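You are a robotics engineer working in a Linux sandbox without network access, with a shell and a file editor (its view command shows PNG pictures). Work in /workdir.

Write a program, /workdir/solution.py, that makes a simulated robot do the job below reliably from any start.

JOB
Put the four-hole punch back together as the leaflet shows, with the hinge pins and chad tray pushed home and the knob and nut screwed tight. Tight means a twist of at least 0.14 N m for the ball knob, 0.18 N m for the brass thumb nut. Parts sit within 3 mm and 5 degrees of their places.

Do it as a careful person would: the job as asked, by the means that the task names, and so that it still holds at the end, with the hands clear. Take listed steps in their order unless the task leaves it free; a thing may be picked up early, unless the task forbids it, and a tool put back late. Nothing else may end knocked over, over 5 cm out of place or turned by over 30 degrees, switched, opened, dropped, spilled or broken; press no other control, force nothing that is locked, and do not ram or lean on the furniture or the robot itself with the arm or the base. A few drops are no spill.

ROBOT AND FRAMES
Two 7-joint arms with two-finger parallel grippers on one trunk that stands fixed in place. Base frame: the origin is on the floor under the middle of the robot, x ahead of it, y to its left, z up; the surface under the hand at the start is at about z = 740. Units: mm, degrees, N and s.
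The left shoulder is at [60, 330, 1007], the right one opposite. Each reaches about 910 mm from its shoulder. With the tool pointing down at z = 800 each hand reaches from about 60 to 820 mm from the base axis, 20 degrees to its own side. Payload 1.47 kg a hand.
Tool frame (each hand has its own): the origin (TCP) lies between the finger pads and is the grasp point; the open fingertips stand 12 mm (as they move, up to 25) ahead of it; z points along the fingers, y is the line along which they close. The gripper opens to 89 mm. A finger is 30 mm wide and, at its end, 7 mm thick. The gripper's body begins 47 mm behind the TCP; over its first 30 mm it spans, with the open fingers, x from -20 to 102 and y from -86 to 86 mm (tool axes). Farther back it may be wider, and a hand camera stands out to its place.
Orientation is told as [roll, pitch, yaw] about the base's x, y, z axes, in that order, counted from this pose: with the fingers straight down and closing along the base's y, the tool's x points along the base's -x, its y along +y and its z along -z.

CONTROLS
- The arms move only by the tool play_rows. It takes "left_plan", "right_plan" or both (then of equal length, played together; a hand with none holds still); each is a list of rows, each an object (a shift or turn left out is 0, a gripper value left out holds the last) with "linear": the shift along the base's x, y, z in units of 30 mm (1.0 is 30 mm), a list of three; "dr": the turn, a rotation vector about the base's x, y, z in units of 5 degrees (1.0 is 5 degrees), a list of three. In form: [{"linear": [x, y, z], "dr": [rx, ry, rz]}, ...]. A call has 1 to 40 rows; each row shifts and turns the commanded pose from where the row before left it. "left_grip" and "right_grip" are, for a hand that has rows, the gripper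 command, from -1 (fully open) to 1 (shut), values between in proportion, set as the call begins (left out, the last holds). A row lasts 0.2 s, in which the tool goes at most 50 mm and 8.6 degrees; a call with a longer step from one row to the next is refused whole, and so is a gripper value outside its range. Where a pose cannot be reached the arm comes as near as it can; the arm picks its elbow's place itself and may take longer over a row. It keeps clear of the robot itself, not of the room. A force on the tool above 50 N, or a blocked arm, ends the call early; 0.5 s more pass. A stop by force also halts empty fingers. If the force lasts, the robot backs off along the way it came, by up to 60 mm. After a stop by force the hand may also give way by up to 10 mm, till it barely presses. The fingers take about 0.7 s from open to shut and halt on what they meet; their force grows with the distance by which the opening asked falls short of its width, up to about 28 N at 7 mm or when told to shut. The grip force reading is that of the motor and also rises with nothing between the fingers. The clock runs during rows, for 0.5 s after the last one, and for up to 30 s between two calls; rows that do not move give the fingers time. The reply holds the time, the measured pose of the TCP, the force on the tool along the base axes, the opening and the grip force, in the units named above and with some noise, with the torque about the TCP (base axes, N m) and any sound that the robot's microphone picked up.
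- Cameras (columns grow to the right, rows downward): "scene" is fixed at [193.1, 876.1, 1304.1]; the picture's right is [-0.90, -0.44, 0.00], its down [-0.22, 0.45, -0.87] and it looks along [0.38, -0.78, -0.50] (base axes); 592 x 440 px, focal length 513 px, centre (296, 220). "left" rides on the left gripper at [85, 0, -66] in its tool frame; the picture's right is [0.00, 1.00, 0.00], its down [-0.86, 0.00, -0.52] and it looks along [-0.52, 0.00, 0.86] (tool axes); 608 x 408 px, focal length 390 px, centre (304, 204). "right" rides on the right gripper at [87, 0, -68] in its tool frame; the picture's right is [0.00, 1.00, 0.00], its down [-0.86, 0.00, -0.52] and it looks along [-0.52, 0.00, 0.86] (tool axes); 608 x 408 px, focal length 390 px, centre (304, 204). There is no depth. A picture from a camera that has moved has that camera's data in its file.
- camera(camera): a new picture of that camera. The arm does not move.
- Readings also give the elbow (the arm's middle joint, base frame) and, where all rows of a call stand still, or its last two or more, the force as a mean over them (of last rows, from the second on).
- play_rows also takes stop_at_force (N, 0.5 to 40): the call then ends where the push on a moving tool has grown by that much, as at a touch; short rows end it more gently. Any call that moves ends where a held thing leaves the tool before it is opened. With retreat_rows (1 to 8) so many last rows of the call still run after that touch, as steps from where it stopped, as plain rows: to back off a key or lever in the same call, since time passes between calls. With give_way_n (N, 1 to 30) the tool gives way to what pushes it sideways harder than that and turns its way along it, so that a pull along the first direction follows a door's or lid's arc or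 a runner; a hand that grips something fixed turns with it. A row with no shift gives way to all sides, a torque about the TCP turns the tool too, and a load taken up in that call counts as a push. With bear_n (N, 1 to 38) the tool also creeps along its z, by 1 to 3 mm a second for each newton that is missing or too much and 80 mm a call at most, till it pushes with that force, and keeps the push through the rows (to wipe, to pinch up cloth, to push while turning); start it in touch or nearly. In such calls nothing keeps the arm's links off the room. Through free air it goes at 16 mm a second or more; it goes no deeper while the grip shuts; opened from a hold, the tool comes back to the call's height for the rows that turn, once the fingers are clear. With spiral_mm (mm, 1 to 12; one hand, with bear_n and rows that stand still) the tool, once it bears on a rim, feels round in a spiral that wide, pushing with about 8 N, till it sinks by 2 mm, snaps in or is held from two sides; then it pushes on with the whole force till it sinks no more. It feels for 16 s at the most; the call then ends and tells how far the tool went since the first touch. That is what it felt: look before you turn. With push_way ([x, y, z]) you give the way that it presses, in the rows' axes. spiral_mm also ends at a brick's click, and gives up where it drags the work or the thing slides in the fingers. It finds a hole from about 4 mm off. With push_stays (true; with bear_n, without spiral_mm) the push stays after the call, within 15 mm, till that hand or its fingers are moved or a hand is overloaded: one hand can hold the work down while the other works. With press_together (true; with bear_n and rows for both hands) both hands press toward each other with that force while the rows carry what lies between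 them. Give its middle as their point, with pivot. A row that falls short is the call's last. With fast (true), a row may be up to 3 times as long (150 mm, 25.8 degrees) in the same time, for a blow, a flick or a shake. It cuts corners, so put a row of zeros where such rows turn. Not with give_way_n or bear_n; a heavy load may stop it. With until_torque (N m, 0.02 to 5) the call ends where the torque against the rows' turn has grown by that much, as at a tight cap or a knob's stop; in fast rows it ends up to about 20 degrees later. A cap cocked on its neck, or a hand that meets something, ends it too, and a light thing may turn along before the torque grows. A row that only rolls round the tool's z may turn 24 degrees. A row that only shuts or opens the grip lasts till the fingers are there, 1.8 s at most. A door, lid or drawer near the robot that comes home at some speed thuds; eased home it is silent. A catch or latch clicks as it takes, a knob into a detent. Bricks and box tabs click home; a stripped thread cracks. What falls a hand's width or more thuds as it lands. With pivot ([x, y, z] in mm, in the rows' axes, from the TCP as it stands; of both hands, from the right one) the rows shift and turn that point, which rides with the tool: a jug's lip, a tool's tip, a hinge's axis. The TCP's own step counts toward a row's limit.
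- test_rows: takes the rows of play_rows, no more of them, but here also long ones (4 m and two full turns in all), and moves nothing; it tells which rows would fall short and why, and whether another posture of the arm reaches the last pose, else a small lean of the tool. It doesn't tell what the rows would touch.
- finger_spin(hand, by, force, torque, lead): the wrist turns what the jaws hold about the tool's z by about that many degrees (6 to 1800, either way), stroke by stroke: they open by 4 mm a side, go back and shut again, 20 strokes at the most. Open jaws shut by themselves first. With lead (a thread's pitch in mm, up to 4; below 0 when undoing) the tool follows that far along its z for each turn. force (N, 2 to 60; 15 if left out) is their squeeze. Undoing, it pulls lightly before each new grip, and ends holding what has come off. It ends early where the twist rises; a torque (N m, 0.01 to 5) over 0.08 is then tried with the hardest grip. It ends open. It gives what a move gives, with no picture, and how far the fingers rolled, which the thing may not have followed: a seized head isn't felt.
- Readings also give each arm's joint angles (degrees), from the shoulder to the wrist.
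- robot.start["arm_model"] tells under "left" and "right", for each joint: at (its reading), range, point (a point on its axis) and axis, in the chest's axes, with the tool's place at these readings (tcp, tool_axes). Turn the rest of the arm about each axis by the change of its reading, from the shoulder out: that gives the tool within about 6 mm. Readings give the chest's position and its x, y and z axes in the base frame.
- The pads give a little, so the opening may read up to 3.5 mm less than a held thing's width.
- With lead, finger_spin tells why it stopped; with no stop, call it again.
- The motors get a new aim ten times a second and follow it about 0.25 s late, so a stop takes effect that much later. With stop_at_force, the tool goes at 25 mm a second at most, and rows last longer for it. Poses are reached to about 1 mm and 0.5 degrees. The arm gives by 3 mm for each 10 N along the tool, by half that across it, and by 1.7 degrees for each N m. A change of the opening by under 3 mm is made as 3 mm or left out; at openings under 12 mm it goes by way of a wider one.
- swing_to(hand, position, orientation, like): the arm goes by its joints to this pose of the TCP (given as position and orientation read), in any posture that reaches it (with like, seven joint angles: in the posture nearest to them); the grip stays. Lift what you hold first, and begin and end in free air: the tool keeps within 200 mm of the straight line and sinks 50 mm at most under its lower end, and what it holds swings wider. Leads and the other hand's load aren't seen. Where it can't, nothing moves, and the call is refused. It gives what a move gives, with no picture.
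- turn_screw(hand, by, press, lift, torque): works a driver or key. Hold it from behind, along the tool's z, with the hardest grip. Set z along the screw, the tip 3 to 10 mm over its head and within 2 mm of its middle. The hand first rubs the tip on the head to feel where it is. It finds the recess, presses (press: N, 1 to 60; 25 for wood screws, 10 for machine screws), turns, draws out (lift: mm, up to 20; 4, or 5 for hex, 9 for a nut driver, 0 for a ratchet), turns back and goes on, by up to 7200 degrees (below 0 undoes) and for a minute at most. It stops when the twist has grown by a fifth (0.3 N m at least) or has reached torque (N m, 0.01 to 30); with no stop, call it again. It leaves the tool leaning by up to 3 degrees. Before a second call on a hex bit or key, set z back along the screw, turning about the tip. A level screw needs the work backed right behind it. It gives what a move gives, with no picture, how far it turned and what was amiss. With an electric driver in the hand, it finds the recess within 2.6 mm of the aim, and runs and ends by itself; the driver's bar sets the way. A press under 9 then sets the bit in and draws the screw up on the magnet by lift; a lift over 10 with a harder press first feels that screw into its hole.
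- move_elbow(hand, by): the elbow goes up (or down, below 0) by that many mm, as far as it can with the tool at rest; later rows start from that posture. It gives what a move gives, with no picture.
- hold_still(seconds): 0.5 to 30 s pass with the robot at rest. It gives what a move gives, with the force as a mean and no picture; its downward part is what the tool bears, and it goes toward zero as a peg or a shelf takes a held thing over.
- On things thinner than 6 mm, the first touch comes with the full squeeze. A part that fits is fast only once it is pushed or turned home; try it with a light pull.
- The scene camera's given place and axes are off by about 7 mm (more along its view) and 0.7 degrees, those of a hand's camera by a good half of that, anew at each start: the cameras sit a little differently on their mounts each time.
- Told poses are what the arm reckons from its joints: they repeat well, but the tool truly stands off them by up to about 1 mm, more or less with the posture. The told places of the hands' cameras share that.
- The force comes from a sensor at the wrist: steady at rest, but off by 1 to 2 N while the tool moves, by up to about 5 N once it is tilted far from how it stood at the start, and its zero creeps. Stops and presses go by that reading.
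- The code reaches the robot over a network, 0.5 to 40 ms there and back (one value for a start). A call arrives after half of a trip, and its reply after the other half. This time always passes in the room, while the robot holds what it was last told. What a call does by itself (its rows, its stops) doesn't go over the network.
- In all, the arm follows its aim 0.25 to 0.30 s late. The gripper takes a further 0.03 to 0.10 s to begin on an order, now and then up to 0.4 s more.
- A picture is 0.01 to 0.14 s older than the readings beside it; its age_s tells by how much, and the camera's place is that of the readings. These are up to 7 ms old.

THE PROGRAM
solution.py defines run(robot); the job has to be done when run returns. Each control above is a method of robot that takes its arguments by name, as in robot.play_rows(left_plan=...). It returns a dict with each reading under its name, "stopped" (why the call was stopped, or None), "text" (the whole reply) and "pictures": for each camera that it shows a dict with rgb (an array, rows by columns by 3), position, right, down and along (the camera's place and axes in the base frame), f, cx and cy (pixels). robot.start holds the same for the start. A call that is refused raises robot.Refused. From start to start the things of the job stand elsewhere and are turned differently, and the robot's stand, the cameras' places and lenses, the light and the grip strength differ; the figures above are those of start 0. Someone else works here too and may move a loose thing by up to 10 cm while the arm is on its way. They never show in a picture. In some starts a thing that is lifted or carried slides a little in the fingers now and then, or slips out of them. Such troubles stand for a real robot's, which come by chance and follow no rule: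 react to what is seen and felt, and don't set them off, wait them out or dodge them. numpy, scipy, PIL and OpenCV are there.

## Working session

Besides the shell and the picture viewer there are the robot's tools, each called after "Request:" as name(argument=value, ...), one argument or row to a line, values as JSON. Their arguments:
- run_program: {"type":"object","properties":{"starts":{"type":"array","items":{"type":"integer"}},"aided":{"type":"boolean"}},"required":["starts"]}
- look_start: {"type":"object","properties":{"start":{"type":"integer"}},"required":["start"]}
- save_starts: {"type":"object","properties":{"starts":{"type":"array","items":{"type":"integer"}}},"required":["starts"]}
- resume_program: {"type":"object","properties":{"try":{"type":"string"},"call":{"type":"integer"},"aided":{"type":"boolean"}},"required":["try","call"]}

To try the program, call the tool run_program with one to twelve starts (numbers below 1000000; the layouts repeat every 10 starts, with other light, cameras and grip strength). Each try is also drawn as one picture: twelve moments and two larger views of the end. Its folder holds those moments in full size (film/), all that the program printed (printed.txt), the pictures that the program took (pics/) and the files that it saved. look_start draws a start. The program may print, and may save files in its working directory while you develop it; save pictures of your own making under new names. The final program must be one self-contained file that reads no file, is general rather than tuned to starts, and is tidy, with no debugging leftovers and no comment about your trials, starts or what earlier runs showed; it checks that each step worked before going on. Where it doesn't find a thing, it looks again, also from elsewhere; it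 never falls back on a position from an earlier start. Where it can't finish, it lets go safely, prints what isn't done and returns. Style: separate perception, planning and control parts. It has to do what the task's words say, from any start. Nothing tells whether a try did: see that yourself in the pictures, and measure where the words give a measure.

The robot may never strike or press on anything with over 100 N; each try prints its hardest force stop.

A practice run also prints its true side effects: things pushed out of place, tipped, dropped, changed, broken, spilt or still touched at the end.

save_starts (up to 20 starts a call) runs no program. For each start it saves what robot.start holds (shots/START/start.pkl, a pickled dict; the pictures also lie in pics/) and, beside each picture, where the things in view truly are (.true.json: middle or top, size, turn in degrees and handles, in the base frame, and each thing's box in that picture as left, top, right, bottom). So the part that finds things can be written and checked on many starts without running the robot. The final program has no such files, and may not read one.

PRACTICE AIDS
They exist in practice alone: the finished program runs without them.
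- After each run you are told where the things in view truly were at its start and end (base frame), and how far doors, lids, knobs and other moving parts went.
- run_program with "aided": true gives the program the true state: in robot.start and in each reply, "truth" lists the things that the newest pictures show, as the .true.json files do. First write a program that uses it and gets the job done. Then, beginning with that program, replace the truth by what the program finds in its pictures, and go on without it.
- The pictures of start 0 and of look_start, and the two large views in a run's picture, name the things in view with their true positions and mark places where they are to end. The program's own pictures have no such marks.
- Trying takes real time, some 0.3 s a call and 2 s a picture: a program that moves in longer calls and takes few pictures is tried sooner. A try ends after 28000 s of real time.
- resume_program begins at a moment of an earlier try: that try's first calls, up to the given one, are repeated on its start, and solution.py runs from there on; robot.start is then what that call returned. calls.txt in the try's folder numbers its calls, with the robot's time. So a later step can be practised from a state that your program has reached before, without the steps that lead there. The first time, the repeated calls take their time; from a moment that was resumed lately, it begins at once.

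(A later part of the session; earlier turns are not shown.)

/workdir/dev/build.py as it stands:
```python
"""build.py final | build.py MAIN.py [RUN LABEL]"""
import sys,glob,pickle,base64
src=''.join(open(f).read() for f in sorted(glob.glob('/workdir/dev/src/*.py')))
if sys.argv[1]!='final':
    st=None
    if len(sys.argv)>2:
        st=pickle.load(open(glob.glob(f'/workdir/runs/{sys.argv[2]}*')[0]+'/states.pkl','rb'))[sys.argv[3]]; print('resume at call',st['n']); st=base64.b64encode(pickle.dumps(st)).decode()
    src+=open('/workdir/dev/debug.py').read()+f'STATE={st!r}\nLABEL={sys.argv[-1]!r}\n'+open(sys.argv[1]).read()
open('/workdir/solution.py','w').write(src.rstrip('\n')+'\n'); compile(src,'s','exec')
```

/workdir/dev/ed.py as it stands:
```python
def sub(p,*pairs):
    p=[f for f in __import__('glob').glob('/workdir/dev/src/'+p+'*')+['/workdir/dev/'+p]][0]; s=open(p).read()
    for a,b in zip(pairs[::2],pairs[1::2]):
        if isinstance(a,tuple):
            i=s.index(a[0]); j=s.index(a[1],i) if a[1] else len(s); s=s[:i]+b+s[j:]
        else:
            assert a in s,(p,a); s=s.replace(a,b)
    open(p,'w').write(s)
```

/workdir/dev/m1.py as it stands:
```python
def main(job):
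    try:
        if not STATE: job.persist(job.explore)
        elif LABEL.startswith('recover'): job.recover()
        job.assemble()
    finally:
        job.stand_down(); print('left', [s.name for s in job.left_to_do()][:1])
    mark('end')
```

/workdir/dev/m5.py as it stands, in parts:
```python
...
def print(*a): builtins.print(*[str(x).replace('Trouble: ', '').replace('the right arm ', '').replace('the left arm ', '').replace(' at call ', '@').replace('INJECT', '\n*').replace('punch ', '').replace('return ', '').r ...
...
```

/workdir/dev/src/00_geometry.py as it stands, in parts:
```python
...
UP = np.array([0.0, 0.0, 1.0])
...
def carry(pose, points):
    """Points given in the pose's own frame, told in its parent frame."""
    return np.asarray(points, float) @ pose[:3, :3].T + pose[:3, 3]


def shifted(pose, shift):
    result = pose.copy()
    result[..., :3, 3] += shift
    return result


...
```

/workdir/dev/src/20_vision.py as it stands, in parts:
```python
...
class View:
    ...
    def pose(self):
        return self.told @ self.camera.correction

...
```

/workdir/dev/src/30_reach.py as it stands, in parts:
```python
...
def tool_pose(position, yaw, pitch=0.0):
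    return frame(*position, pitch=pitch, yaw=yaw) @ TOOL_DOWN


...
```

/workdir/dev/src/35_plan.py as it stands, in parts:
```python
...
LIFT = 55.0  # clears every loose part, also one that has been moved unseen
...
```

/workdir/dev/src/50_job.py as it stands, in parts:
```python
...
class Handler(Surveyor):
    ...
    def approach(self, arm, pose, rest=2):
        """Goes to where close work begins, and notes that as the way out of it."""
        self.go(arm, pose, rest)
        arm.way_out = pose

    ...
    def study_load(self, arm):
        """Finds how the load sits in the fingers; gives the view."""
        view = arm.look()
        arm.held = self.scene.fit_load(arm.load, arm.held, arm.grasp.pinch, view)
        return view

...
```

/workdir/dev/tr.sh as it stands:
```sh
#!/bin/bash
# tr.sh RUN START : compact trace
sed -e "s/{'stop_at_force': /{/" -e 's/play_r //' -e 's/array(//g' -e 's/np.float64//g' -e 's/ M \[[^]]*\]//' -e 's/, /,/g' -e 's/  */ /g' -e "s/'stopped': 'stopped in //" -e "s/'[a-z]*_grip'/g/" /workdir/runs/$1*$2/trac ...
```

```bash
cd /workdir/dev; cat t31.py; cat debug.py; cat > /tmp/q.py <<'E'
from lab import *
for tilt in (15,-15):
    t=tool_pose((0,0,0),0,tilt)
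    print(tilt,[ (a,carry(t,(a,0,20)).round(1)) for a in (16,-16)])
E
PYTHONPATH=. python /tmp/q.py
```

```text
exec(open('/workdir/dev/lab.py').read())
Arm.pose=property(lambda a:a.aim); Arm.opening=89; Arm.last_joint=-100
S=pickle.load(open(glob.glob(f'/workdir/runs/{sys.argv[1]}*')[0]+'/states.pkl','rb'))
j=restore(None,S[sys.argv[2]]); P=j.planner
seat=j.left_to_do()[0]; goal=P.goal_of(seat); t=time.time()
th,p=j.choose(j.scene.loose(seat.kind),goal); print(th.centre,p and (p.cost,p.grasp.width,tool_angles(p.pick)),round(time.time()-t))
r=P.drag(th); print(r and (r[0].name,tool_angles(r[1]),r[2]),round(time.time()-t))
print(carry(tool_pose((0,0,0),0,15),[[16,0,0],[-16,0,0]]))


# ---------------------------------------------------------------- development harness
import pickle, base64, time, traceback
np.set_printoptions(precision=2, suppress=True, linewidth=200)
N = [0]; VLOG = []; STATES = {}; TRACE = open('trace.txt', 'w')
def T(*a, p=print): p(f'[{N[0]}]', *a, file=TRACE, flush=True)
def six(M): return np.r_[M[:3, 3], Rotation.from_matrix(M[:3, :3]).as_euler('xyz', degrees=True)]
KINDS = {k.name: k for k in LARGE_KINDS + SMALL_KINDS}
_call = Link.call
def call(self, control, **a):
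    r = _call(self, control, **a); N[0] += 1
    h = a.get('hand') or a.get('camera') or ('left' if 'left_plan' in a else 'right')
    if control == 'camera':
        VLOG.append(dict(n=N[0], cam=h, pic={k: v for k, v in r['pictures'][h].items() if k != 'rgb'}, opening=self.readings[h + '_width'], truth=r.get('truth'), state=snap(JOB[0])))
    elif control == 'test_rows':
        if 'short' in r['text']: T('TEST', r['text'][-170:])
    else:
        extra = {k: v for k, v in r.items() if not k.startswith(('left_', 'right_', 'chest', 'left joints', 'right joints', 'stopped in')) and k not in ('t', 'text', 'pictures', 'truth') and v}
        if 'stopped' in extra: extra['stopped'] = extra['stopped'].replace("the force on the tool changed by as much as was asked; the commanded pose now lies on the row's line, as far along as the tool got", 'touch')
        a = {k: np.round(v, 2).tolist() if isinstance(v, (float, list)) and not k.endswith('plan') else v for k, v in a.items()}
        T(r.get('t'), control[:6], h[0], len(a.get(h + '_plan', [])), {k: v for k, v in a.items() if not k.endswith('plan')} or '', r[h + '_position'], r[h + '_orientation'], 'F', r[h + '_force'], 'M', r[h + '_moment'], 'w', r[h + '_width'], r[h + '_finger_force'], 'j', np.round(r[h + '_joint angles'])[[0, 1, 3, 6]].astype(int).tolist(), 'el', r[h + '_elbow'][2], extra or '')
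    return r
Link.call = call
def snap(job):
    th = lambda t: (t.kind.name, t.pose.copy(), t.kind.rests.index(t.rest) if t.rest else None, t.seat, t.score, None if t.kind.name in KINDS else t.shape.corners)
    sc = job.scene
    return dict(n=N[0], done=list(job.done), focus=getattr(job, 'focus', None), things=sc and [th(t) for t in sc.things], outline=sc and sc.table_outline, wall=sc and sc.wall, table=sc and sc.table,
                arms=[dict({k: list(v) if k == 'setbacks' else v and tuple(v) if k == 'grasp' else v for k, v in vars(a).items() if k not in ('link', 'reach', 'camera', 'load', 'last_view')}, shoulder=a.reach.shoulder, cam=dict(vars(a.camera)), load=a.load and th(a.load)) for a in job.arms])
def restore(robot, st):
    def th(n, p, r, place, score, corners):
        k = KINDS.get(n) or Kind(n, Shape([Solid(corners)], step=8), [])
        t = Thing(k, p, None if r is None else k.rests[r]); t.seat = place; t.score = score; return t
    job = Job.__new__(Job); job.link = robot and Link(robot); job.arms = []
    for d in st['arms']:
        d = dict(d); a = Arm.__new__(Arm); a.link = job.link; a.reach = Reach(d.pop('shoulder')); a.camera = Camera.__new__(Camera); vars(a.camera).update(d.pop('cam'))
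        a.way_out = None; a.berth = tool_pose((330, 480 * a.reach.side, 1050), 60 * a.reach.side); a.setbacks = []; vars(a).update(d); a.resting = d.get('resting'); a.grasp = Grasp(*(d.get('grasp') or (0, d['held'], 0, frame(z=18)))); a.load = a.load and th(*a.load); job.arms.append(a)
    things = [th(*t) for t in st['things']]; job.scene = sc = Scene(things[0]); sc.things = things; sc.table_outline = st['outline']; sc.table = st['table']; sc.wall = st['wall'] if 'wall' in st else (sc.loose(STAND) or [sc.bed])[0].pose @ frame(207)
    sc.fences = [t for t in things if t.kind.name not in KINDS]; job.planner = Planner(sc, job.arms); N[0] = st['n']; job.done = st.get('done'); job.focus = st.get('focus'); job.inspected = []
    return job
def wrap_method(cls, name, before=None, after=None):
    f = getattr(cls, name)
    def g(self, *a, **k):
        x = before and before(self, *a, **k); t = time.process_time(); r = f(self, *a, **k)
        if after: after(self, x, r, time.process_time() - t, *a, **k)
        return r
    setattr(cls, name, g)
JOB = [None]
def mark(label): STATES[label] = snap(JOB[0]); T('=====', label)
for _m in ('install', 'start_tray'): wrap_method(Job, _m, lambda j, seat: mark(seat.name))
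for _m in ('tighten', 'push_tray'): wrap_method(Job, _m, lambda j, seat: mark('finish ' + seat.name))
wrap_method(Job, 'recover', lambda j: (T('TROUBLE'), print(f' at call {N[0]}'), mark(f'recover {N[0]}')))
wrap_method(Job, 'pick', lambda j, th, r: T('pick', th.kind.name, th.centre, r.arm.name, round(r.cost, 1), tool_angles(r.pick), tool_angles(r.put), r.grasp.held[:3, 3]))
wrap_method(Scene, 'refit', lambda s, *r: s.bed.pose, lambda s, x, r, t, *q: T('refit', six(inverse(x) @ s.bed.pose), round(s.bed.score, 2)))
wrap_method(Job, 'study_load', lambda j, a: a.held, lambda j, x, r, t, a: T('held', a.held[:3, 3] - x[:3, 3], turn_between(x, a.held), round(a.load.score, 2)))
wrap_method(Scene, 'confirms', lambda s, th, v: th.pose, lambda s, x, r, t, th, v: T('confirms', th.kind.name, six(inverse(x) @ th.pose), round(th.score, 2), r))
wrap_method(Scene, 'shortfall', None, lambda s, x, r, t, seat, v: T('shortfall', seat.name, np.round(r, 2)))
wrap_method(Scene, 'update', None, lambda s, x, r, t, *a: T('update %.0fs' % t, ' '.join('%s(%d,%d)%d/%.2f' % (t.kind.name.split()[-1][:4], *t.centre[:2], t.kind.rests.index(t.rest), t.score) for t in s.things if t.rest)))
wrap_method(Job, 'insert', lambda j, a, tool, *r, **k: T('insert', tool[:3, 3], tool_angles(tool)))
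_cal = calibrate
def calibrate(v, s, p):
    r = _cal(v, s, p); T('calibrate', six(p), six(r), round(edge_score(s, r, v), 2)); return r
wrap_method(Scene, 'admit_best', None, lambda s, x, r, t, g, c: g and T('look_for', g[0].kind.name, r, [(round(th.evidence, 2), th.centre.round().tolist(), th.kind.rests.index(th.rest), round(angle_between(th.spot[:3, 2], UP))) for th in sorted(g, key=lambda th: -th.score)[:2]]))
wrap_method(Planner, 'drag', None, lambda s, x, r, t, th: (T('drag %.0fs' % t, th.centre, r and (r[0].name, tool_angles(r[1]), r[2])), r and print(f'DRAG@{N[0]}')))
wrap_method(Scene, 'shows_fitted', None, lambda s, x, r, t, seat, *a: r or T('NOT FITTED', seat.name))
wrap_method(Job, 'choose', None, lambda s, x, r, t, *a: r[1] and (r[1].rest or t > 5) and T('stopover %.0fs' % t, r[1].rest and r[0].kind.rests.index(r[1].rest)))
def run(robot):
    try:
        if STATE: JOB[0] = restore(robot, pickle.loads(base64.b64decode(STATE)))
        else: JOB[0] = Job(robot)
        main(JOB[0])
    except Exception: print(traceback.format_exc()[-(70 if 'Lost' in traceback.format_exc() else 600):])
    finally:
        pickle.dump(VLOG, open('views.pkl', 'wb')); pickle.dump(STATES, open('states.pkl', 'wb'))Traceback (most recent call last):
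  File "/tmp/q.py", line 1, in <module>
    from lab import *
  File "/workdir/dev/lab.py", line 2, in <module>
    for f in sorted(glob.glob('/workdir/dev/src/*.py')): exec(compile(open(f).read(),f,'exec'))
                                                         ~~~~^^^^^^^^^^^^^^^^^^^^^^^^^^^^^^^^^^
  File "/workdir/dev/src/00_geometry.py", line 17, in <module>
    import cv2
ModuleNotFoundError: No module named 'cv2'
```

```bash
cd /workdir/dev; sed -i '1s/.*/exec(open("lab.py").read())/' /tmp/q.py; python /tmp/q.py; cat lab.py | head -40; sed -n 1,204p src/00_geometry.py | grep -n "def gap_between" -A32
```

```text
15 [(16, array([-20.6,   0. , -15.2])), (-16, array([ 10.3,   0. , -23.5]))]
-15 [(16, array([-10.3,   0. , -23.5])), (-16, array([ 20.6,   0. , -15.2]))]
import sys,pickle,glob,time,os
for f in sorted(glob.glob('/workdir/dev/src/*.py')): exec(compile(open(f).read(),f,'exec'))
from PIL import Image
np.set_printoptions(precision=2,suppress=True,linewidth=170)
def rundir(s): return sorted(glob.glob(f'/workdir/runs/*_start{s}'))[0] if isinstance(s,int) else '/workdir/runs/'+s
def load(s):
    d=rundir(s); L=pickle.load(open(d+'/log.pkl','rb')); C={}; V=[]
    for l in L:
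        h=l['cam']; st=l['state']
        if h not in C: C[h]=Camera(l['pic'],frame(*st[h+'_position'],*st[h+'_orientation'])@TOOL_DOWN)
        v=View(l['pic'],C[h],st[h+'_width']); v.tag=l.get('tag'); v.hand=h; V.append(v)
    for i in ((5,15) if len(V)==20 else (28,36)): V[i].learn_table()
    S=pickle.load(open(d+'/start.pkl','rb')) if os.path.exists(d+'/start.pkl') else None
    return C,V,S
def true_bed(S):
    t=[t for t in S['truth'] if t['name']=='punch bed'][0]
    return frame(*t['centre'][:2],t['foot_top_z'][0],yaw=t['yaw']+90)@frame(-5.5)
def tile(ims,cols,out='/workdir/pics/m.png'):
    cols=min(cols,len(ims))
    while len(ims)%cols: ims.append(ims[0]*0)
    Image.fromarray(np.vstack([np.hstack(ims[i:i+cols]) for i in range(0,len(ims),cols)])).save(out)
def overlay(items,size=300,cols=6,out='/workdir/pics/m.png',masked=True,gam=.7,pad=20):
    ims=[]
    for shape,pose,v in items:
        p,px,n=visible_edges(shape,pose,v,masked=masked)
        if not len(px): continue
        c=(px.min(0)+px.max(0))/2; s=size/(np.ptp(px,axis=0).max()+pad)
        M=np.array([[-s,0,size/2+s*c[0]],[0,-s,size/2+s*c[1]]])
        im=cv2.warpAffine((255*(v.rgb/255.)**gam).astype(np.uint8),M,(size,size),flags=cv2.INTER_CUBIC)
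        for q in px@M[:,:2].T+M[:,2]: cv2.circle(im,(int(q[0]*8),int(q[1]*8)),5,(0,255,0),-1,cv2.LINE_AA,3)
        ims.append(im)
    tile(ims,cols,out)
def fitdims(name,make,dims,pose,views,spread=(9,9,0.01,0,0,9),ds=3,reaches=(6,5,4,3,2,2,1.5,1.5),per=0.15):
    keys=list(dims); d0=np.array([dims[k] for k in keys],float); n=len(keys); val=np.zeros(6+n+3*len(views))
    mk=lambda v:make(**dict(zip(keys,d0+v[6:6+n])))
    P=lambda v,i:shifted(frame(*pose[:3,3])@frame(*v[:6])@frame(*-pose[:3,3])@pose,v[6+n+3*i:9+n+3*i] if i is not None else 0)
    from scipy.spatial import cKDTree
    for r in reaches:
        sh=mk(val); ms=[Matches(sh,P(val,i),v,r) for i,v in enumerate(views)]
        D=[]
195:def gap_between(shape, pose, other_shape, other_pose, limit):
196-    """The distance between two shapes, or the limit if that is less."""
197-    relative = inverse(other_pose) @ pose
198-    apart = np.linalg.norm(carry(relative, shape.centre) - other_shape.centre)
199-    if apart < shape.radius + other_shape.radius + limit:
200-        limit = other_shape.gap(carry(relative, shape.points), limit)
201-        limit = shape.gap(carry(inverse(relative), other_shape.points), limit)
202-    return limit
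203-
204-
```

```bash
cd /workdir/dev; cat > /tmp/e.py <<'E'
from ed import sub
sub('50','''        self.approach(arm, shifted(tool, LIFT * UP))
        self.study_load(arm)
        if self.planner.admits''','''        self.approach(arm, shifted(tool, LIFT * UP))
        self.focus = pose[:3, 3]
        self.study_load(arm)
        if self.planner.admits''')
E
PYTHONPATH=. python /tmp/e.py; python build.py m1.py
```

```text
(no output)
```

Request:
run_program(
  starts=[90,91,92,93,94],
  aided=true,
)

```text
start 90: the program ran to its end; ended at 1143 s after 702 calls; force stops 0; side effects: none; picture: runs/031_start90/film.png
truly, at the start (base frame, mm): punch bed middle [619.0, 12.0, 784.0], turned -91.0 degrees; punch head middle [495.0, -112.0, 745.0], turned -136.0 degrees; return spring middle [655.0, 514.0, 743.0], turned 33.0 degrees; punch pin middle [853.0, 255.0, 756.0], turned -107.0 degrees; punch head middle [538.0, -408.0, 745.0], turned 96.0 degrees; return spring middle [612.0, 383.0, 743.0], turned 24.0 degrees; punch pin middle [760.0, 410.0, 756.0], turned 25.0 degrees; punch head middle [572.0, -241.0, 745.0], turned -97.0 degrees; return spring middle [427.0, 99.0, 743.0], turned -95.0 degrees; punch pin middle [611.0, 327.0, 756.0], turned 36.0 degrees; punch head middle [684.0, -309.0, 745.0], turned 123.0 degrees; return spring middle [714.0, 364.0, 743.0], turned 38.0 degrees; punch pin middle [705.0, 485.0, 756.0], turned 6.0 degrees; punch lever plate middle [456.0, 292.0, 743.0], turned -91.0 degrees; hinge pin middle [419.0, 51.0, 740.0], turned -37.0 degrees; hinge pin middle [359.0, -25.0, 740.0], turned -8.0 degrees
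truly, at the end (base frame, mm): punch bed middle [619.0, 13.0, 784.0], turned -91.0 degrees; punch head middle [632.0, 132.0, 771.0], turned -90.0 degrees; punch pin middle [615.0, 132.0, 786.0], turned -32.0 degrees; punch head middle [629.0, -28.0, 771.0], turned -90.0 degrees; return spring middle [614.0, 52.0, 789.0], turned -7.0 degrees; punch head middle [630.0, 52.0, 771.0], turned -90.0 degrees; return spring middle [615.0, 132.0, 789.0], turned -170.0 degrees; punch pin middle [614.0, 52.0, 786.0], turned 4.0 degrees; punch head middle [628.0, -108.0, 771.0], turned -91.0 degrees; punch lever plate middle [596.0, 14.0, 821.0], turned -91.0 degrees; hinge pin middle [658.0, 162.0, 825.0], turned 1.0 degrees; paper stop middle [592.0, 173.0, 765.0], turned -91.0 degrees; chad tray middle [583.0, 13.0, 748.0], turned -91.0 degrees; ball knob middle [546.0, 14.0, 834.0], turned -128.0 degrees; brass thumb nut middle [591.0, 174.0, 779.0], turned -106.0 degrees; grey printer plug middle [523.0, 654.0, 737.0], turned 176.0 degrees
Trouble: the fingers missed the punch head.
 at call 157
left []

start 91: the program ran to its end; ended at 1088 s after 696 calls; force stops 0; side effects: none; picture: runs/031_start91/film.png
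truly, at the start (base frame, mm): punch bed middle [542.0, -76.0, 786.0], turned -91.0 degrees; punch head middle [431.0, -129.0, 746.0], turned -34.0 degrees; return spring middle [680.0, 228.0, 744.0], turned -112.0 degrees; punch pin middle [462.0, 428.0, 757.0], turned -75.0 degrees; punch head middle [353.0, -167.0, 746.0], turned 165.0 degrees; return spring middle [514.0, 313.0, 744.0], turned -92.0 degrees; punch pin middle [445.0, 1.0, 757.0], turned -131.0 degrees; punch head middle [473.0, -478.0, 746.0], turned 144.0 degrees; return spring middle [743.0, 349.0, 744.0], turned -5.0 degrees; punch pin middle [372.0, 43.0, 757.0], turned 168.0 degrees; punch head middle [564.0, -353.0, 746.0], turned -83.0 degrees; return spring middle [685.0, 294.0, 744.0], turned -140.0 degrees; punch pin middle [527.0, 167.0, 757.0], turned -122.0 degrees; punch lever plate middle [362.0, 228.0, 745.0], turned -89.0 degrees; hinge pin middle [333.0, -29.0, 741.0], turned -19.0 degrees; hinge pin middle [296.0, -99.0, 741.0], turned 12.0 degrees
truly, at the end (base frame, mm): punch bed middle [542.0, -76.0, 786.0], turned -91.0 degrees; punch head middle [553.0, -36.0, 773.0], turned -92.0 degrees; punch pin middle [538.0, 44.0, 788.0], turned -122.0 degrees; punch head middle [555.0, 44.0, 773.0], turned -91.0 degrees; return spring middle [538.0, 44.0, 791.0], turned -109.0 degrees; punch pin middle [533.0, -196.0, 788.0], turned -162.0 degrees; punch head middle [550.0, -196.0, 773.0], turned -90.0 degrees; return spring middle [533.0, -196.0, 791.0], turned -21.0 degrees; punch pin middle [537.0, -35.0, 788.0], turned 152.0 degrees; punch head middle [552.0, -116.0, 773.0], turned -91.0 degrees; punch lever plate middle [519.0, -75.0, 823.0], turned -91.0 degrees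; hinge pin middle [581.0, 74.0, 827.0], turned 0.0 degrees; hinge pin middle [575.0, -227.0, 827.0], turned 12.0 degrees; paper stop middle [515.0, 85.0, 766.0], turned 89.0 degrees; chad tray middle [506.0, -75.0, 749.0], turned -91.0 degrees; ball knob middle [469.0, -74.0, 836.0], turned -15.0 degrees
Trouble: the fingers met something.
 at call 639
left []

start 92: the program ran to its end; ended at 1428 s after 883 calls; force stops 0; side effects: none; picture: runs/031_start92/film.png
truly, at the start (base frame, mm): punch bed middle [529.0, 160.0, 790.0], turned -83.0 degrees; punch head middle [586.0, -203.0, 751.0], turned 126.0 degrees; return spring middle [622.0, 671.0, 749.0], turned 100.0 degrees; punch pin middle [428.0, 573.0, 762.0], turned 115.0 degrees; punch head middle [654.0, -164.0, 751.0], turned -7.0 degrees; return spring middle [598.0, 624.0, 749.0], turned -116.0 degrees; punch pin middle [444.0, 659.0, 762.0], turned -29.0 degrees; punch head middle [575.0, -84.0, 751.0], turned -163.0 degrees; return spring middle [439.0, 536.0, 749.0], turned 177.0 degrees; punch pin middle [655.0, 426.0, 762.0], turned -9.0 degrees; punch head middle [512.0, -245.0, 751.0], turned 124.0 degrees; return spring middle [459.0, 479.0, 749.0], turned 64.0 degrees; punch pin middle [308.0, 624.0, 762.0], turned -174.0 degrees; punch lever plate middle [316.0, 404.0, 749.0], turned -74.0 degrees; hinge pin middle [334.0, 130.0, 746.0], turned 8.0 degrees; hinge pin middle [426.0, 109.0, 746.0], turned -28.0 degrees
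truly, at the end (base frame, mm): punch bed middle [529.0, 160.0, 790.0], turned -83.0 degrees; punch head middle [545.0, 122.0, 777.0], turned -83.0 degrees; punch pin middle [529.0, 120.0, 793.0], turned 70.0 degrees; punch head middle [554.0, 42.0, 777.0], turned -83.0 degrees; return spring middle [529.0, 120.0, 796.0], turned -168.0 degrees; punch pin middle [538.0, 40.0, 793.0], turned -97.0 degrees; punch head middle [526.0, 280.0, 777.0], turned -83.0 degrees; return spring middle [519.0, 199.0, 796.0], turned 112.0 degrees; punch pin middle [655.0, 426.0, 762.0], turned -9.0 degrees; punch head middle [535.0, 201.0, 777.0], turned -83.0 degrees; return spring middle [510.0, 278.0, 796.0], turned 41.0 degrees; punch pin middle [519.0, 199.0, 793.0], turned 133.0 degrees; punch lever plate middle [316.0, 404.0, 749.0], turned -74.0 degrees; hinge pin middle [334.0, 130.0, 746.0], turned 8.0 degrees; hinge pin middle [426.0, 109.0, 746.0], turned -28.0 degrees; paper stop middle [418.0, 180.0, 745.0], turned -66.0 degrees
Trouble: the punch pin is not where it was.
 at call 361
Trouble: no hand can bring the punch pin there.
 at call 603
Trouble: the left arm fell short of its aim.
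 at call 703
Trouble: the left arm fell short of its aim.
 at call 706
Trouble: no hand can bring the punch pin there.
 at call 718
Trouble: no hand can bring the punch pin there.
 at call 735
Trouble: no hand can bring the punch pin there.
 at call 744
Trouble: the fingers missed the punch pin.
left ['punch pin 4']
ain and again")
<run_path>.Lost: the same step failed again and again

start 93: the program ran to its end; ended at 1187 s after 707 calls; force stops 0; side effects: none; picture: runs/031_start93/film.png
truly, at the start (base frame, mm): punch bed middle [555.0, 28.0, 787.0], turned -91.0 degrees; punch head middle [454.0, -278.0, 748.0], turned 134.0 degrees; return spring middle [521.0, 514.0, 746.0], turned -148.0 degrees; punch pin middle [681.0, 476.0, 759.0], turned -63.0 degrees; punch head middle [658.0, -275.0, 748.0], turned -32.0 degrees; return spring middle [494.0, 345.0, 746.0], turned -86.0 degrees; punch pin middle [464.0, 308.0, 759.0], turned 49.0 degrees; punch head middle [367.0, -1.0, 748.0], turned 162.0 degrees; return spring middle [704.0, 351.0, 746.0], turned 89.0 degrees; punch pin middle [729.0, 432.0, 759.0], turned 12.0 degrees; punch head middle [554.0, -382.0, 748.0], turned -58.0 degrees; return spring middle [552.0, 372.0, 746.0], turned -26.0 degrees; punch pin middle [497.0, 402.0, 759.0], turned 119.0 degrees; punch lever plate middle [343.0, 324.0, 746.0], turned -81.0 degrees; hinge pin middle [392.0, 79.0, 743.0], turned 7.0 degrees; hinge pin middle [339.0, 132.0, 743.0], turned 8.0 degrees
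truly, at the end (base frame, mm): punch bed middle [555.0, 28.0, 787.0], turned -91.0 degrees; hinge pin middle [588.0, -123.0, 828.0], turned -168.0 degrees; chad tray middle [518.0, 29.0, 751.0], turned -91.0 degrees
left []

start 94: the program ran to its end; ended at 1265 s after 788 calls; force stops 0; side effects: none; picture: runs/031_start94/film.png
truly, at the start (base frame, mm): punch bed middle [615.0, 48.0, 792.0], turned -91.0 degrees; punch head middle [738.0, -260.0, 752.0], turned 42.0 degrees; return spring middle [686.0, 339.0, 750.0], turned -3.0 degrees; punch pin middle [723.0, 350.0, 763.0], turned 26.0 degrees; punch head middle [566.0, -358.0, 752.0], turned -127.0 degrees; return spring middle [645.0, 456.0, 750.0], turned -88.0 degrees; punch pin middle [818.0, 264.0, 763.0], turned 136.0 degrees; punch head middle [688.0, -342.0, 752.0], turned -152.0 degrees; return spring middle [528.0, 68.0, 750.0], turned -27.0 degrees; punch pin middle [615.0, 485.0, 763.0], turned -171.0 degrees; punch head middle [514.0, -142.0, 752.0], turned -31.0 degrees; return spring middle [694.0, 423.0, 750.0], turned 43.0 degrees; punch pin middle [532.0, -35.0, 763.0], turned 92.0 degrees; punch lever plate middle [440.0, 311.0, 751.0], turned -89.0 degrees; hinge pin middle [449.0, -23.0, 747.0], turned -22.0 degrees; hinge pin middle [386.0, 78.0, 747.0], turned -30.0 degrees
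truly, at the end (base frame, mm): punch bed middle [615.0, 48.0, 792.0], turned -91.0 degrees; punch head middle [625.0, 8.0, 778.0], turned -91.0 degrees; return spring middle [611.0, 168.0, 797.0], turned -36.0 degrees; punch head middle [626.0, 88.0, 778.0], turned -90.0 degrees; punch pin middle [607.0, -72.0, 794.0], turned -179.0 degrees; punch head middle [624.0, -72.0, 778.0], turned -91.0 degrees; return spring middle [609.0, 88.0, 797.0], turned -12.0 degrees; punch pin middle [610.0, 168.0, 794.0], turned 158.0 degrees; punch head middle [627.0, 168.0, 778.0], turned -91.0 degrees; return spring middle [608.0, -71.0, 797.0], turned -4.0 degrees; punch pin middle [610.0, 88.0, 794.0], turned 105.0 degrees; punch lever plate middle [593.0, 49.0, 829.0], turned -91.0 degrees; hinge pin middle [653.0, 198.0, 832.0], turned -172.0 degrees; paper stop middle [586.0, 210.0, 772.0], turned -90.0 degrees; chad tray middle [579.0, 49.0, 755.0], turned -91.0 degrees; ball knob middle [542.0, 49.0, 841.0], turned -168.0 degrees
Trouble: the fingers missed the punch head.
 at call 77
Trouble: the left arm stopped in row 29 (left hand): the held thing left the tool; the commanded pose is now the measured one.
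 at call 245
Trouble: the left arm stopped in row 19 (left hand): the held thing left the tool; the commanded pose is now the measured one.
 at call 270
left []
```

```bash
cd /workdir/dev; cat tt.sh; grep -nE "update|TROUBLE|look_for|drag|=====|pick |confirms|stopover" ../runs/031_start92/trace.txt | cut -c1-330 | sed -n '1,3p;22,90p'
```

```text
# tt.sh RUN START FROM TO [width]
bash /workdir/dev/tr.sh $1 $2 | awk -v a=$3 -v b=$4 -F'[][]' '$2+0>=a && $2+0<=b' | cut -c1-${5:-150}
24:[61] update 22s bed(529,160)0/0.00 stan(706,187)0/0.55 tray(391,-186)0/0.61 plat(316,403)0/0.69 rack(516,483)0/0.78 head(575,-84)0/0.59 nut(291,-113)0/0.78 head(511,-244)0/0.57 pin(426,109)0/0.49 pin(334,130)0/0.50 head(586,-201)0/0.53 head(654,-162)0/0.54 knob(466,379)0/0.75 spri(622,672)0/0.68 pin(428,573)0/0.63 stop(418,18
25:[61] ===== punch head 1
29:[67] pick punch head [ 654.19 -162.98  750.57] right 5.9 [  0.   -10.    83.12] [  0.   -10.     6.79] [ 6.63  0.   29.9 ]
187:[238] confirms return spring [-0.55  0.12  0.    0.    0.    0.  ] 0.76 True
203:[254] ===== return spring 4
206:[258] pick return spring [459.04 478.88 748.57] left 1.8 [ 0.  0. 30.] [0.   0.   6.77] [ 0.    0.   35.87]
209:[262] confirms return spring [-0.16  0.26  0.    0.    0.    0.  ] 0.76 True
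225:[278] ===== punch pin 1
228:[282] pick punch pin [444.16 658.91 761.52] left 2.3 [ 0.  0. 60.] [ 0.    0.   -8.55] [ 0.    0.   60.92]
231:[286] confirms punch pin [-0.45  0.14  0.    0.    0.    0.  ] 0.59 True
247:[303] ===== punch pin 2
250:[307] pick punch pin [428.13 573.71 761.52] left 2.2 [ 0.  0. 45.] [ 0.    0.   -7.55] [ 0.    0.   60.92]
253:[311] confirms punch pin [-0.36 -0.2   0.    0.    0.    0.  ] 0.63 True
268:[327] ===== punch pin 3
271:[331] pick punch pin [308.42 623.94 761.52] left 2.2 [ 0.  0. 60.] [0.   0.   6.77] [ 0.    0.   60.92]
274:[335] confirms punch pin [-0.62 -0.17  0.    0.    0.    0.  ] 0.63 True
289:[351] ===== punch pin 4
293:[357] pick punch pin [ 594.55 -213.    742.8 ] right 12.1 [   0.     63.7  -149.05] [  0.   -20.    21.76] [ 1.21  0.   58.33]
296:[361] confirms punch pin [-0.64  2.47 -5.77 12.63  0.15 -1.38] 0.02 False
297:[361] TROUBLE
298:[361] ===== recover 361
303:[371] update 1s bed(528,160)0/0.59 stan(706,187)0/0.55 tray(391,-186)0/0.61 plat(316,403)0/0.69 rack(516,483)0/0.78 nut(291,-113)0/0.78 pin(426,109)0/0.49 pin(334,130)0/0.50 knob(466,379)0/0.75 stop(418,180)0/0.73
304:[371] look_for punch pin False [(-0.03, [638.0, 3.0, 743.0], 1, 0), (-0.05, [587.0, -18.0, 743.0], 1, 0)]
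316:[401] update 4s bed(528,160)0/0.65 stan(706,187)0/0.55 tray(391,-186)0/0.61 plat(316,403)0/0.69 rack(516,483)0/0.78 nut(291,-113)0/0.78 pin(334,130)0/0.50 knob(466,379)0/0.75 pin(426,109)0/0.52 stop(418,180)0/0.71
317:[401] look_for punch pin False [(0.08, [638.0, -15.0, 743.0], 1, 0), (-0.01, [597.0, 311.0, 743.0], 1, 0)]
324:[419] update 1s bed(528,160)0/0.58 stan(706,187)0/0.55 tray(391,-186)0/0.61 plat(316,403)0/0.69 rack(516,483)0/0.78 nut(291,-113)0/0.78 pin(334,130)0/0.50 pin(426,109)0/0.45 knob(467,379)0/0.70 stop(418,180)0/0.71
325:[419] look_for punch pin False [(0.02, [624.0, 79.0, 743.0], 1, 0), (-0.01, [342.0, 137.0, 743.0], 1, 0)]
326:[419] ===== punch pin 4
330:[428] update 2s bed(528,160)0/0.64 stan(706,187)0/0.55 tray(391,-186)0/0.61 plat(316,403)0/0.69 rack(516,483)0/0.78 nut(291,-113)0/0.78 knob(467,379)0/0.70 pin(334,130)0/0.48 pin(427,109)0/0.48 stop(418,180)0/0.70
331:[428] look_for punch pin False [(0.1, [603.0, 324.0, 743.0], 1, 0), (0.0, [592.0, 151.0, 769.0], 1, 0)]
341:[455] update 1s bed(528,160)0/0.65 stan(706,187)0/0.55 tray(391,-186)0/0.61 nut(291,-113)0/0.78 pin(334,130)0/0.48 pin(427,109)0/0.48 stop(418,180)0/0.70 plat(316,403)0/0.70 rack(516,483)0/0.79 knob(466,378)0/0.70
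342:[455] look_for punch pin False [(-0.06, [325.0, 398.0, 747.0], 1, 0), (-0.07, [218.0, 214.0, 743.0], 1, 0)]
346:[464] update 2s bed(528,160)0/0.60 stan(706,187)0/0.55 tray(391,-186)0/0.61 nut(291,-113)0/0.78 pin(334,130)0/0.48 pin(427,109)0/0.48 stop(418,180)0/0.70 plat(316,403)0/0.70 rack(516,483)0/0.78 knob(466,379)0/0.75
347:[464] look_for punch pin False [(0.03, [597.0, 366.0, 743.0], 1, 0), (-0.01, [617.0, 200.0, 743.0], 1, 0)]
352:[474] look_for punch pin False [(0.04, [719.0, 495.0, 798.0], 1, 53), (0.03, [718.0, 494.0, 799.0], 1, 54)]
359:[492] update 2s bed(528,160)0/0.00 stan(706,187)0/0.55 tray(391,-186)0/0.61 nut(291,-113)0/0.78 pin(334,130)0/0.48 pin(427,109)0/0.48 stop(418,180)0/0.70 plat(316,403)0/0.70 knob(466,379)0/0.75 rack(516,483)0/0.85
360:[492] look_for punch pin False [(0.06, [362.0, 776.0, 743.0], 1, 0), (-0.02, [368.0, 778.0, 762.0], 0, 0)]
364:[501] look_for punch pin False [(0.16, [317.0, 757.0, 722.0], 0, 23), (0.16, [317.0, 757.0, 722.0], 0, 23)]
368:[510] look_for punch pin False [(0.06, [716.0, 569.0, 800.0], 1, 49), (0.05, [712.0, 574.0, 804.0], 1, 57)]
372:[519] update 2s bed(528,160)0/0.00 stan(706,187)0/0.55 tray(391,-186)0/0.61 nut(291,-113)0/0.78 pin(334,130)0/0.48 pin(427,109)0/0.48 stop(418,180)0/0.70 plat(316,403)0/0.70 knob(466,379)0/0.75 rack(516,483)0/0.84
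373:[519] look_for punch pin False [(0.19, [354.0, 829.0, 743.0], 1, 0), (0.11, [310.0, 819.0, 743.0], 1, 0)]
377:[528] look_for punch pin False [(0.14, [318.0, 756.0, 722.0], 0, 21), (0.13, [315.0, 757.0, 722.0], 0, 24)]
381:[537] update 1s bed(528,160)0/0.55 stan(706,187)0/0.55 tray(391,-186)0/0.61 nut(291,-113)0/0.78 pin(334,130)0/0.48 pin(427,109)0/0.48 stop(418,180)0/0.70 knob(466,379)0/0.75 rack(516,483)0/0.84 plat(316,403)0/0.67
382:[537] look_for punch pin False [(-0.05, [293.0, 504.0, 743.0], 1, 0), (-0.07, [320.0, 399.0, 743.0], 1, 0)]
387:[547] update 1s bed(528,160)0/0.71 stan(706,187)0/0.55 tray(391,-186)0/0.61 nut(291,-113)0/0.78 stop(418,180)0/0.70 knob(466,379)0/0.75 rack(516,483)0/0.84 plat(316,403)0/0.67 pin(334,130)0/0.47 pin(426,109)0/0.51
388:[547] look_for punch pin False [(-0.02, [425.0, 106.0, 743.0], 1, 0), (-0.09, [324.0, 136.0, 743.0], 1, 0)]
393:[558] update 2s bed(528,160)0/0.41 stan(706,187)0/0.55 stop(418,180)0/0.70 knob(466,379)0/0.75 rack(516,483)0/0.84 plat(316,403)0/0.67 pin(334,130)0/0.47 pin(426,109)0/0.51 tray(391,-187)0/0.63 nut(291,-113)0/0.78
394:[558] look_for punch pin False [(0.06, [383.0, -297.0, 743.0], 1, 0), (0.06, [381.0, -298.0, 745.0], 1, 0)]
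401:[576] update 2s bed(528,160)0/0.63 stan(706,187)0/0.55 stop(418,180)0/0.70 knob(466,379)0/0.75 rack(516,483)0/0.84 plat(316,403)0/0.67 pin(334,130)0/0.47 pin(426,109)0/0.51 tray(391,-186)0/0.65 nut(291,-113)0/0.78
402:[576] look_for punch pin False [(0.05, [640.0, -16.0, 743.0], 1, 0), (-0.02, [570.0, -322.0, 743.0], 1, 0)]
412:[603] update 1s bed(528,160)0/0.54 stan(706,187)0/0.55 stop(418,180)0/0.70 knob(466,379)0/0.75 rack(516,483)0/0.84 plat(316,403)0/0.67 pin(334,130)0/0.47 pin(426,109)0/0.51 tray(391,-186)0/0.65 nut(291,-113)0/0.78 pin(602,36)1/0.38
413:[603] drag 7s [602.09  36.79 742.8 ] None
414:[603] TROUBLE
415:[603] ===== recover 603
420:[614] update 1s bed(528,160)0/0.56 stan(706,187)0/0.55 stop(418,180)0/0.70 knob(466,379)0/0.75 rack(516,483)0/0.84 plat(316,403)0/0.67 pin(334,130)0/0.47 pin(426,109)0/0.51 tray(391,-186)0/0.65 nut(291,-113)0/0.78
421:[614] look_for punch pin False [(0.04, [413.0, -79.0, 743.0], 1, 0), (0.02, [613.0, 253.0, 743.0], 1, 0)]
429:[634] look_for punch pin False [(0.01, [806.0, -96.0, 775.0], 1, 54), (0.01, [820.0, -117.0, 762.0], 1, 39)]
434:[645] update 3s bed(528,160)0/0.62 stan(706,187)0/0.55 knob(466,379)0/0.75 rack(516,483)0/0.84 plat(316,403)0/0.67 pin(334,130)0/0.47 tray(391,-186)0/0.65 nut(291,-113)0/0.78 pin(426,109)0/0.51 stop(418,180)0/0.71
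435:[645] look_for punch pin False [(0.07, [641.0, -12.0, 743.0], 1, 0), (0.02, [607.0, 300.0, 743.0], 1, 0)]
439:[654] update 1s bed(528,160)0/0.59 stan(706,187)0/0.55 rack(516,483)0/0.84 plat(316,403)0/0.67 pin(334,130)0/0.47 tray(391,-186)0/0.65 nut(291,-113)0/0.78 pin(426,109)0/0.45 knob(467,379)0/0.68 stop(418,180)0/0.70
440:[654] look_for punch pin False [(-0.0, [337.0, 133.0, 743.0], 1, 0), (-0.05, [326.0, 410.0, 743.0], 1, 0)]
441:[654] ===== punch pin 4
445:[663] update 2s bed(528,160)0/0.66 stan(706,187)0/0.55 rack(516,483)0/0.84 plat(316,403)0/0.67 tray(391,-186)0/0.65 nut(291,-113)0/0.78 knob(467,379)0/0.68 pin(334,130)0/0.50 pin(426,109)0/0.49 stop(418,180)0/0.73
446:[663] look_for punch pin False [(0.02, [607.0, 67.0, 769.0], 1, 0), (-0.01, [593.0, 156.0, 769.0], 1, 0)]
450:[672] update 1s bed(528,160)0/0.64 stan(706,187)0/0.55 tray(391,-186)0/0.65 nut(291,-113)0/0.78 pin(334,130)0/0.50 pin(426,109)0/0.49 stop(418,180)0/0.73 plat(316,403)0/0.71 rack(516,483)0/0.80 knob(466,378)0/0.71
451:[672] look_for punch pin False [(-0.06, [325.0, 398.0, 747.0], 1, 0), (-0.09, [318.0, 410.0, 743.0], 1, 0)]
455:[681] update 2s bed(528,160)0/0.60 stan(706,187)0/0.55 tray(391,-186)0/0.65 nut(291,-113)0/0.78 pin(334,130)0/0.50 pin(426,109)0/0.49 stop(418,180)0/0.73 plat(316,403)0/0.71 rack(516,484)0/0.79 knob(466,379)0/0.76
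456:[681] look_for punch pin False [(0.11, [761.0, 638.0, 743.0], 1, 0), (0.08, [595.0, 372.0, 743.0], 1, 0)]
462:[692] look_for punch pin True [(0.15, [655.0, 427.0, 762.0], 0, 1), (0.15, [655.0, 427.0, 762.0], 0, 1)]
463:[692] stopover 5s None
466:[696] pick punch pin [654.89 427.07 761.81] left 6.8 [  0.16 -10.55 -81.73] [  0.   -10.    36.76] [-3.53  0.   60.27]
470:[701] confirms punch pin [0.39 0.83 0.   0.   0.   0.  ] 0.59 True
```

```bash
cd /workdir/dev; grep -E "update" ../runs/031_start92/trace.txt | head -1; sh tt.sh 031 92 696 760 200 | grep -v "^.*play_r.* l 1 " | head -50; cat t23.py; cat w.py
```

```text
[61] update 22s bed(529,160)0/0.00 stan(706,187)0/0.55 tray(391,-186)0/0.61 plat(316,403)0/0.69 rack(516,483)0/0.78 head(575,-84)0/0.59 nut(291,-113)0/0.78 head(511,-244)0/0.57 pin(426,109)0/0.49 pin(334,130)0/0.50 head(586,-201)0/0.53 head(654,-162)0/0.54 knob(466,379)0/0.75 spri(622,672)0/0.68 pin(428,573)0/0.63 stop(418,180)0/0.73 spri(459,478)0/0.60 pin(444,658)0/0.66 spri(597,624)0/0.65 spri(438,536)0/0.63 pin(308,623)0/0.67 pin(520,-254)1/0.28 pin(594,-213)1/0.29
[696] pick punch pin [654.89 427.07 761.81] left 6.8 [ 0.16 -10.55 -81.73] [ 0. -10. 36.76] [-3.53 0. 60.27]
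[697] 1096.2 l 1 {g: 0.33} [531.7,295.5,892.9] [-0.2,-10.1,36.8] F [-1.3,0.1,0.2] w 29.1 0.1 j [8,1,131,-129] el 1299.0 
[699] 1105.4 l 40 [551.2,431.3,947.2] [0.2,-10.8,-82.0] F [-1.0,0.5,0.2] w 29.1 0.0 j [-6,8,111,75] el 1289.9 
[700] 1108.2 l 11 [652.7,431.7,917.6] [0.2,-10.8,-82.0] F [-1.2,0.2,0.3] w 29.1 0.0 j [-6,29,87,77] el 1239.0 
[701] confirms punch pin [0.39 0.83 0. 0. 0. 0. ] 0.59 True
[703] 1111.5 l 11 [656.6,442.3,850.9] [4.8,-12.0,-83.7] F [-18.2,-3.0,31.4] w 29.1 0.0 j [-8,32,95,70] el 1229.0 
[703] TROUBLE
[703] ===== recover 703
[705] 1120.5 l 40 [495.1,409.9,903.3] [-2.7,0.7,119.4] F [-1.5,0.2,0.2] w 29.1 0.0 j [-9,-2,132,-71] el 1302.1 
[706] 1125.3 l 21 [591.1,392.4,944.9] [-4.2,6.6,32.1] F [-1.0,0.2,0.4] w 29.1 0.1 j [-5,17,99,-161] el 1272.1 
[706] TROUBLE
[706] ===== recover 706
[708] 1134.1 l 40 [610.3,448.9,975.6] [0.1,9.9,-30.2] F [-1.3,0.7,0.6] w 29.1 0.1 j [16,28,82,132] el 1246.1 
[709] 1135.2 l 3 [609.9,448.6,973.7] [0.1,10.0,-30.3] F [-1.4,0.6,0.5] w 29.1 0.1 j [16,28,82,132] el 1245.1 
[710] 1136.4 l 1 {g: -1.0} [610.5,449.4,973.6] [0.1,10.0,-30.3] F [-1.3,0.2,0.5] w 88.8 0.0 j [16,28,82,132] el 1244.9 
[713] 1145.4 l 40 [461.7,336.2,934.0] [0.0,-12.8,68.4] F [-1.2,0.2,0.2] w 88.8 0.0 j [41,-16,137,-89] el 1300.0 
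[714] 1148.4 l 12 [552.6,326.6,930.9] [0.2,-15.2,44.8] F [-1.1,-0.1,0.1] w 88.8 0.1 j [49,0,126,-120] el 1299.9 
[717] 1155.1 l 29 [647.7,438.5,977.6] [0.2,25.1,120.4] F [-1.2,0.0,0.3] w 88.8 0.1 j [22,30,90,-102] el 1246.1 
[718] update 3s bed(528,160)0/0.57 stan(706,187)0/0.55 tray(391,-186)0/0.65 nut(291,-113)0/0.78 pin(334,130)0/0.50 pin(426,109)0/0.49 stop(418,180)0/0.73 plat(316,403)0/0.71 knob(466,379)0/0.76 rack(5
[718] ===== punch pin 4
[718] drag 5s [573.9 266.47 742.8 ] None
[718] TROUBLE
[718] ===== recover 718
[719] NOT FITTED punch pin 4
[721] 1171.6 l 28 [483.2,271.2,913.7] [0.0,0.0,15.1] F [-1.1,0.1,0.6] w 88.8 0.1 j [57,-7,131,-152] el 1301.9 
[722] NOT FITTED punch pin 4
[724] 1173.9 l 8 [495.9,254.5,913.9] [0.0,0.0,59.8] F [-1.2,0.3,0.4] w 88.8 0.0 j [55,-2,128,-109] el 1301.0 
[725] NOT FITTED punch pin 4
[726] shortfall return spring 4 [0. 0.56]
[728] 1176.7 l 10 [566.1,266.2,978.1] [-0.1,20.1,0.1] F [-1.9,0.5,0.6] w 88.8 0.0 j [10,25,80,-175] el 1249.8 
[731] 1178.9 l 8 [497.1,220.8,961.4] [-0.3,0.1,29.8] F [-1.1,0.4,0.4] w 88.8 0.1 j [17,-3,122,-136] el 1303.1 
[734] 1182.0 l 12 [592.7,198.7,968.2] [0.0,5.0,105.1] F [-1.2,0.2,0.4] w 88.8 0.1 j [17,13,101,-66] el 1279.9 
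[735] update 2s bed(528,160)0/0.55 stan(706,187)0/0.55 tray(391,-186)0/0.65 nut(291,-113)0/0.78 pin(334,130)0/0.50 stop(418,180)0/0.73 plat(316,403)0/0.71 rack(516,484)0/0.78 pin(427,109)0/0.45 knob(4
[735] ===== punch pin 4
[735] drag 8s [590.12 133.54 742.8 ] None
[735] TROUBLE
[735] ===== recover 735
[737] 1205.3 l 16 [583.3,133.6,978.9] [-0.2,20.1,-0.3] F [-1.7,0.5,0.8] w 88.8 0.0 j [11,37,62,-159] el 1210.1 
[740] 1207.6 l 8 [503.9,109.7,960.9] [-0.2,0.0,14.9] F [-1.0,0.4,0.3] w 88.8 0.0 j [18,5,112,-138] el 1294.0 
[743] 1210.7 l 12 [591.1,63.5,967.9] [0.0,5.2,90.0] F [-1.4,0.2,0.1] w 88.8 0.2 j [22,22,88,-66] el 1258.1 
[744] update 2s bed(528,160)0/0.54 stan(706,187)0/0.55 tray(391,-186)0/0.65 nut(291,-113)0/0.78 pin(334,130)0/0.50 stop(418,180)0/0.73 plat(316,403)0/0.71 rack(516,484)0/0.78 pin(427,109)0/0.45 knob(4
[744] ===== punch pin 4
[744] drag 8s [607.34 9.96 742.8 ] None
[744] TROUBLE
[744] ===== recover 744
[746] 1226.9 l 16 [560.1,21.8,974.1] [0.0,9.9,-14.9] F [-1.4,0.2,0.5] w 88.8 0.0 j [19,34,69,-160] el 1223.0 
[749] 1228.8 l 6 [520.6,-14.2,961.3] [0.0,-0.1,14.8] F [-0.9,0.2,0.5] w 88.8 0.0 j [24,21,91,-125] el 1261.9 
[752] 1231.5 l 10 [589.9,-58.5,968.1] [0.1,4.9,75.1] F [-1.4,0.4,0.0] w 88.8 0.1 j [30,39,63,-69] el 1204.0 
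[753] update 2s bed(528,160)0/0.56 stan(706,187)0/0.55 tray(391,-186)0/0.65 nut(291,-113)0/0.78 pin(334,130)0/0.50 stop(418,180)0/0.73 plat(316,403)0/0.71 rack(516,484)0/0.78 pin(427,109)0/0.45 knob(4
[753] look_for punch pin False [(0.02,[616.0,227.0,743.0],1,0),(-0.05,[619.0,157.0,743.0],1,0)]
exec(open('/workdir/dev/lab.py').read())
# redo the first survey of logged runs
def show(sc): return ' '.join(k.name.split()[-1]+':'+','.join('%d'%(th.score*100)+('/%d'%k.rests.index(th.rest) if k.rests.index(th.rest) else '') for th in sc.loose(k)) for k in LARGE_KINDS[1:]+SMALL_KINDS)
for d in sys.argv[1:]:
    r=os.path.basename(d); R=Run(r); n0=[n for n in R.ns if R.L[n]['state']['outline'] is not None][0]; j=R.job(n0); ns=[n for n in R.ns if n<n0]; V=[R.view(n,j) for n in ns]
    if len(V)!=18: print(r,len(V)); continue
    V=[V[i] for i in (0,1,5,6,7,8,9,13,14,15,16,17,2,10)]
    bed=j.scene.bed.pose; t=time.time(); sc=Scene(Thing(BED,bed,BED.rests[0])); sc.update(V,bed[:3,3],np.array([380,660])); st=sc.loose(STAND)[0]
    print(r[-2:],round(time.time()-t),show(sc),len(sc.fences),round((inverse(st.pose)@sc.wall)[0,3]),np.round(cv2.minAreaRect(sc.table_outline)[1]),[k.name for k in sc.missing()])
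exec(open('/workdir/dev/lab.py').read())
# w.py RUN:from-to:x,y,z:half[:count] ... crops round a point from the views that show it
ims=[]
for a in sys.argv[1:]:
    r,rg,p,h,*c=a.split(':'); R=Run(r); lo,hi=map(int,rg.split('-')); p=np.array(eval(p),float); k=0
    for n in R.ns:
        if lo<=n<=hi:
            v,j=R.at(n)
            if v.shows(v.project(p[None]))[0]:
                ims.append(crop(v,p,float(h),250)); k+=1
                if k>=int((c or [3])[0]): break
tile(ims,4 if len(ims)%3 else 3)
```

```bash
cd /workdir/dev; python w.py 031_start92:0-61:655,426,762:60:6 031_start92:420-700:655,426,762:60:6 031_start92:0-61:594,-213,745:60:6
```

```text
Traceback (most recent call last):
  File "/workdir/dev/w.py", line 8, in <module>
    v,j=R.at(n)
        ~~~~^^^
  File "<string>", line 77, in at
  File "<string>", line 71, in job
  File "<string>", line 9, in restore
TypeError: 'NoneType' object is not iterable
```

View /workdir/pics/m.png

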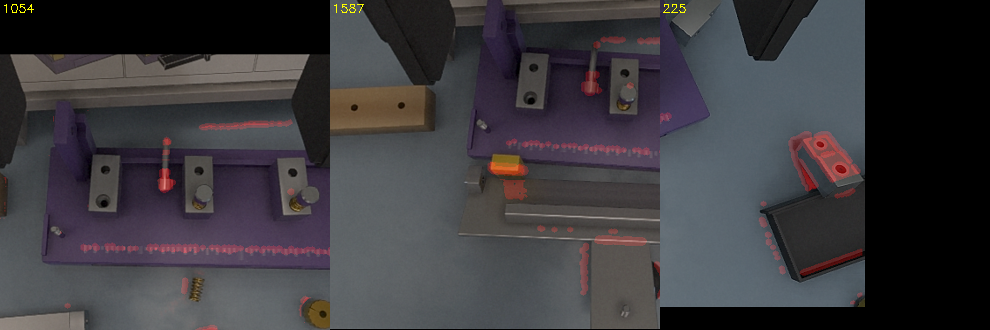

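```bash
cd /workdir/dev; python w.py 031_start92:12-61:655,426,762:70:4 031_start92:420-700:655,426,762:70:4 031_start92:12-61:594,-213,745:60:2 031_start92:700-702:655,426,762:150:1 031_start92:708-720:655,426,762:200:1
```

```text
(no output)
```

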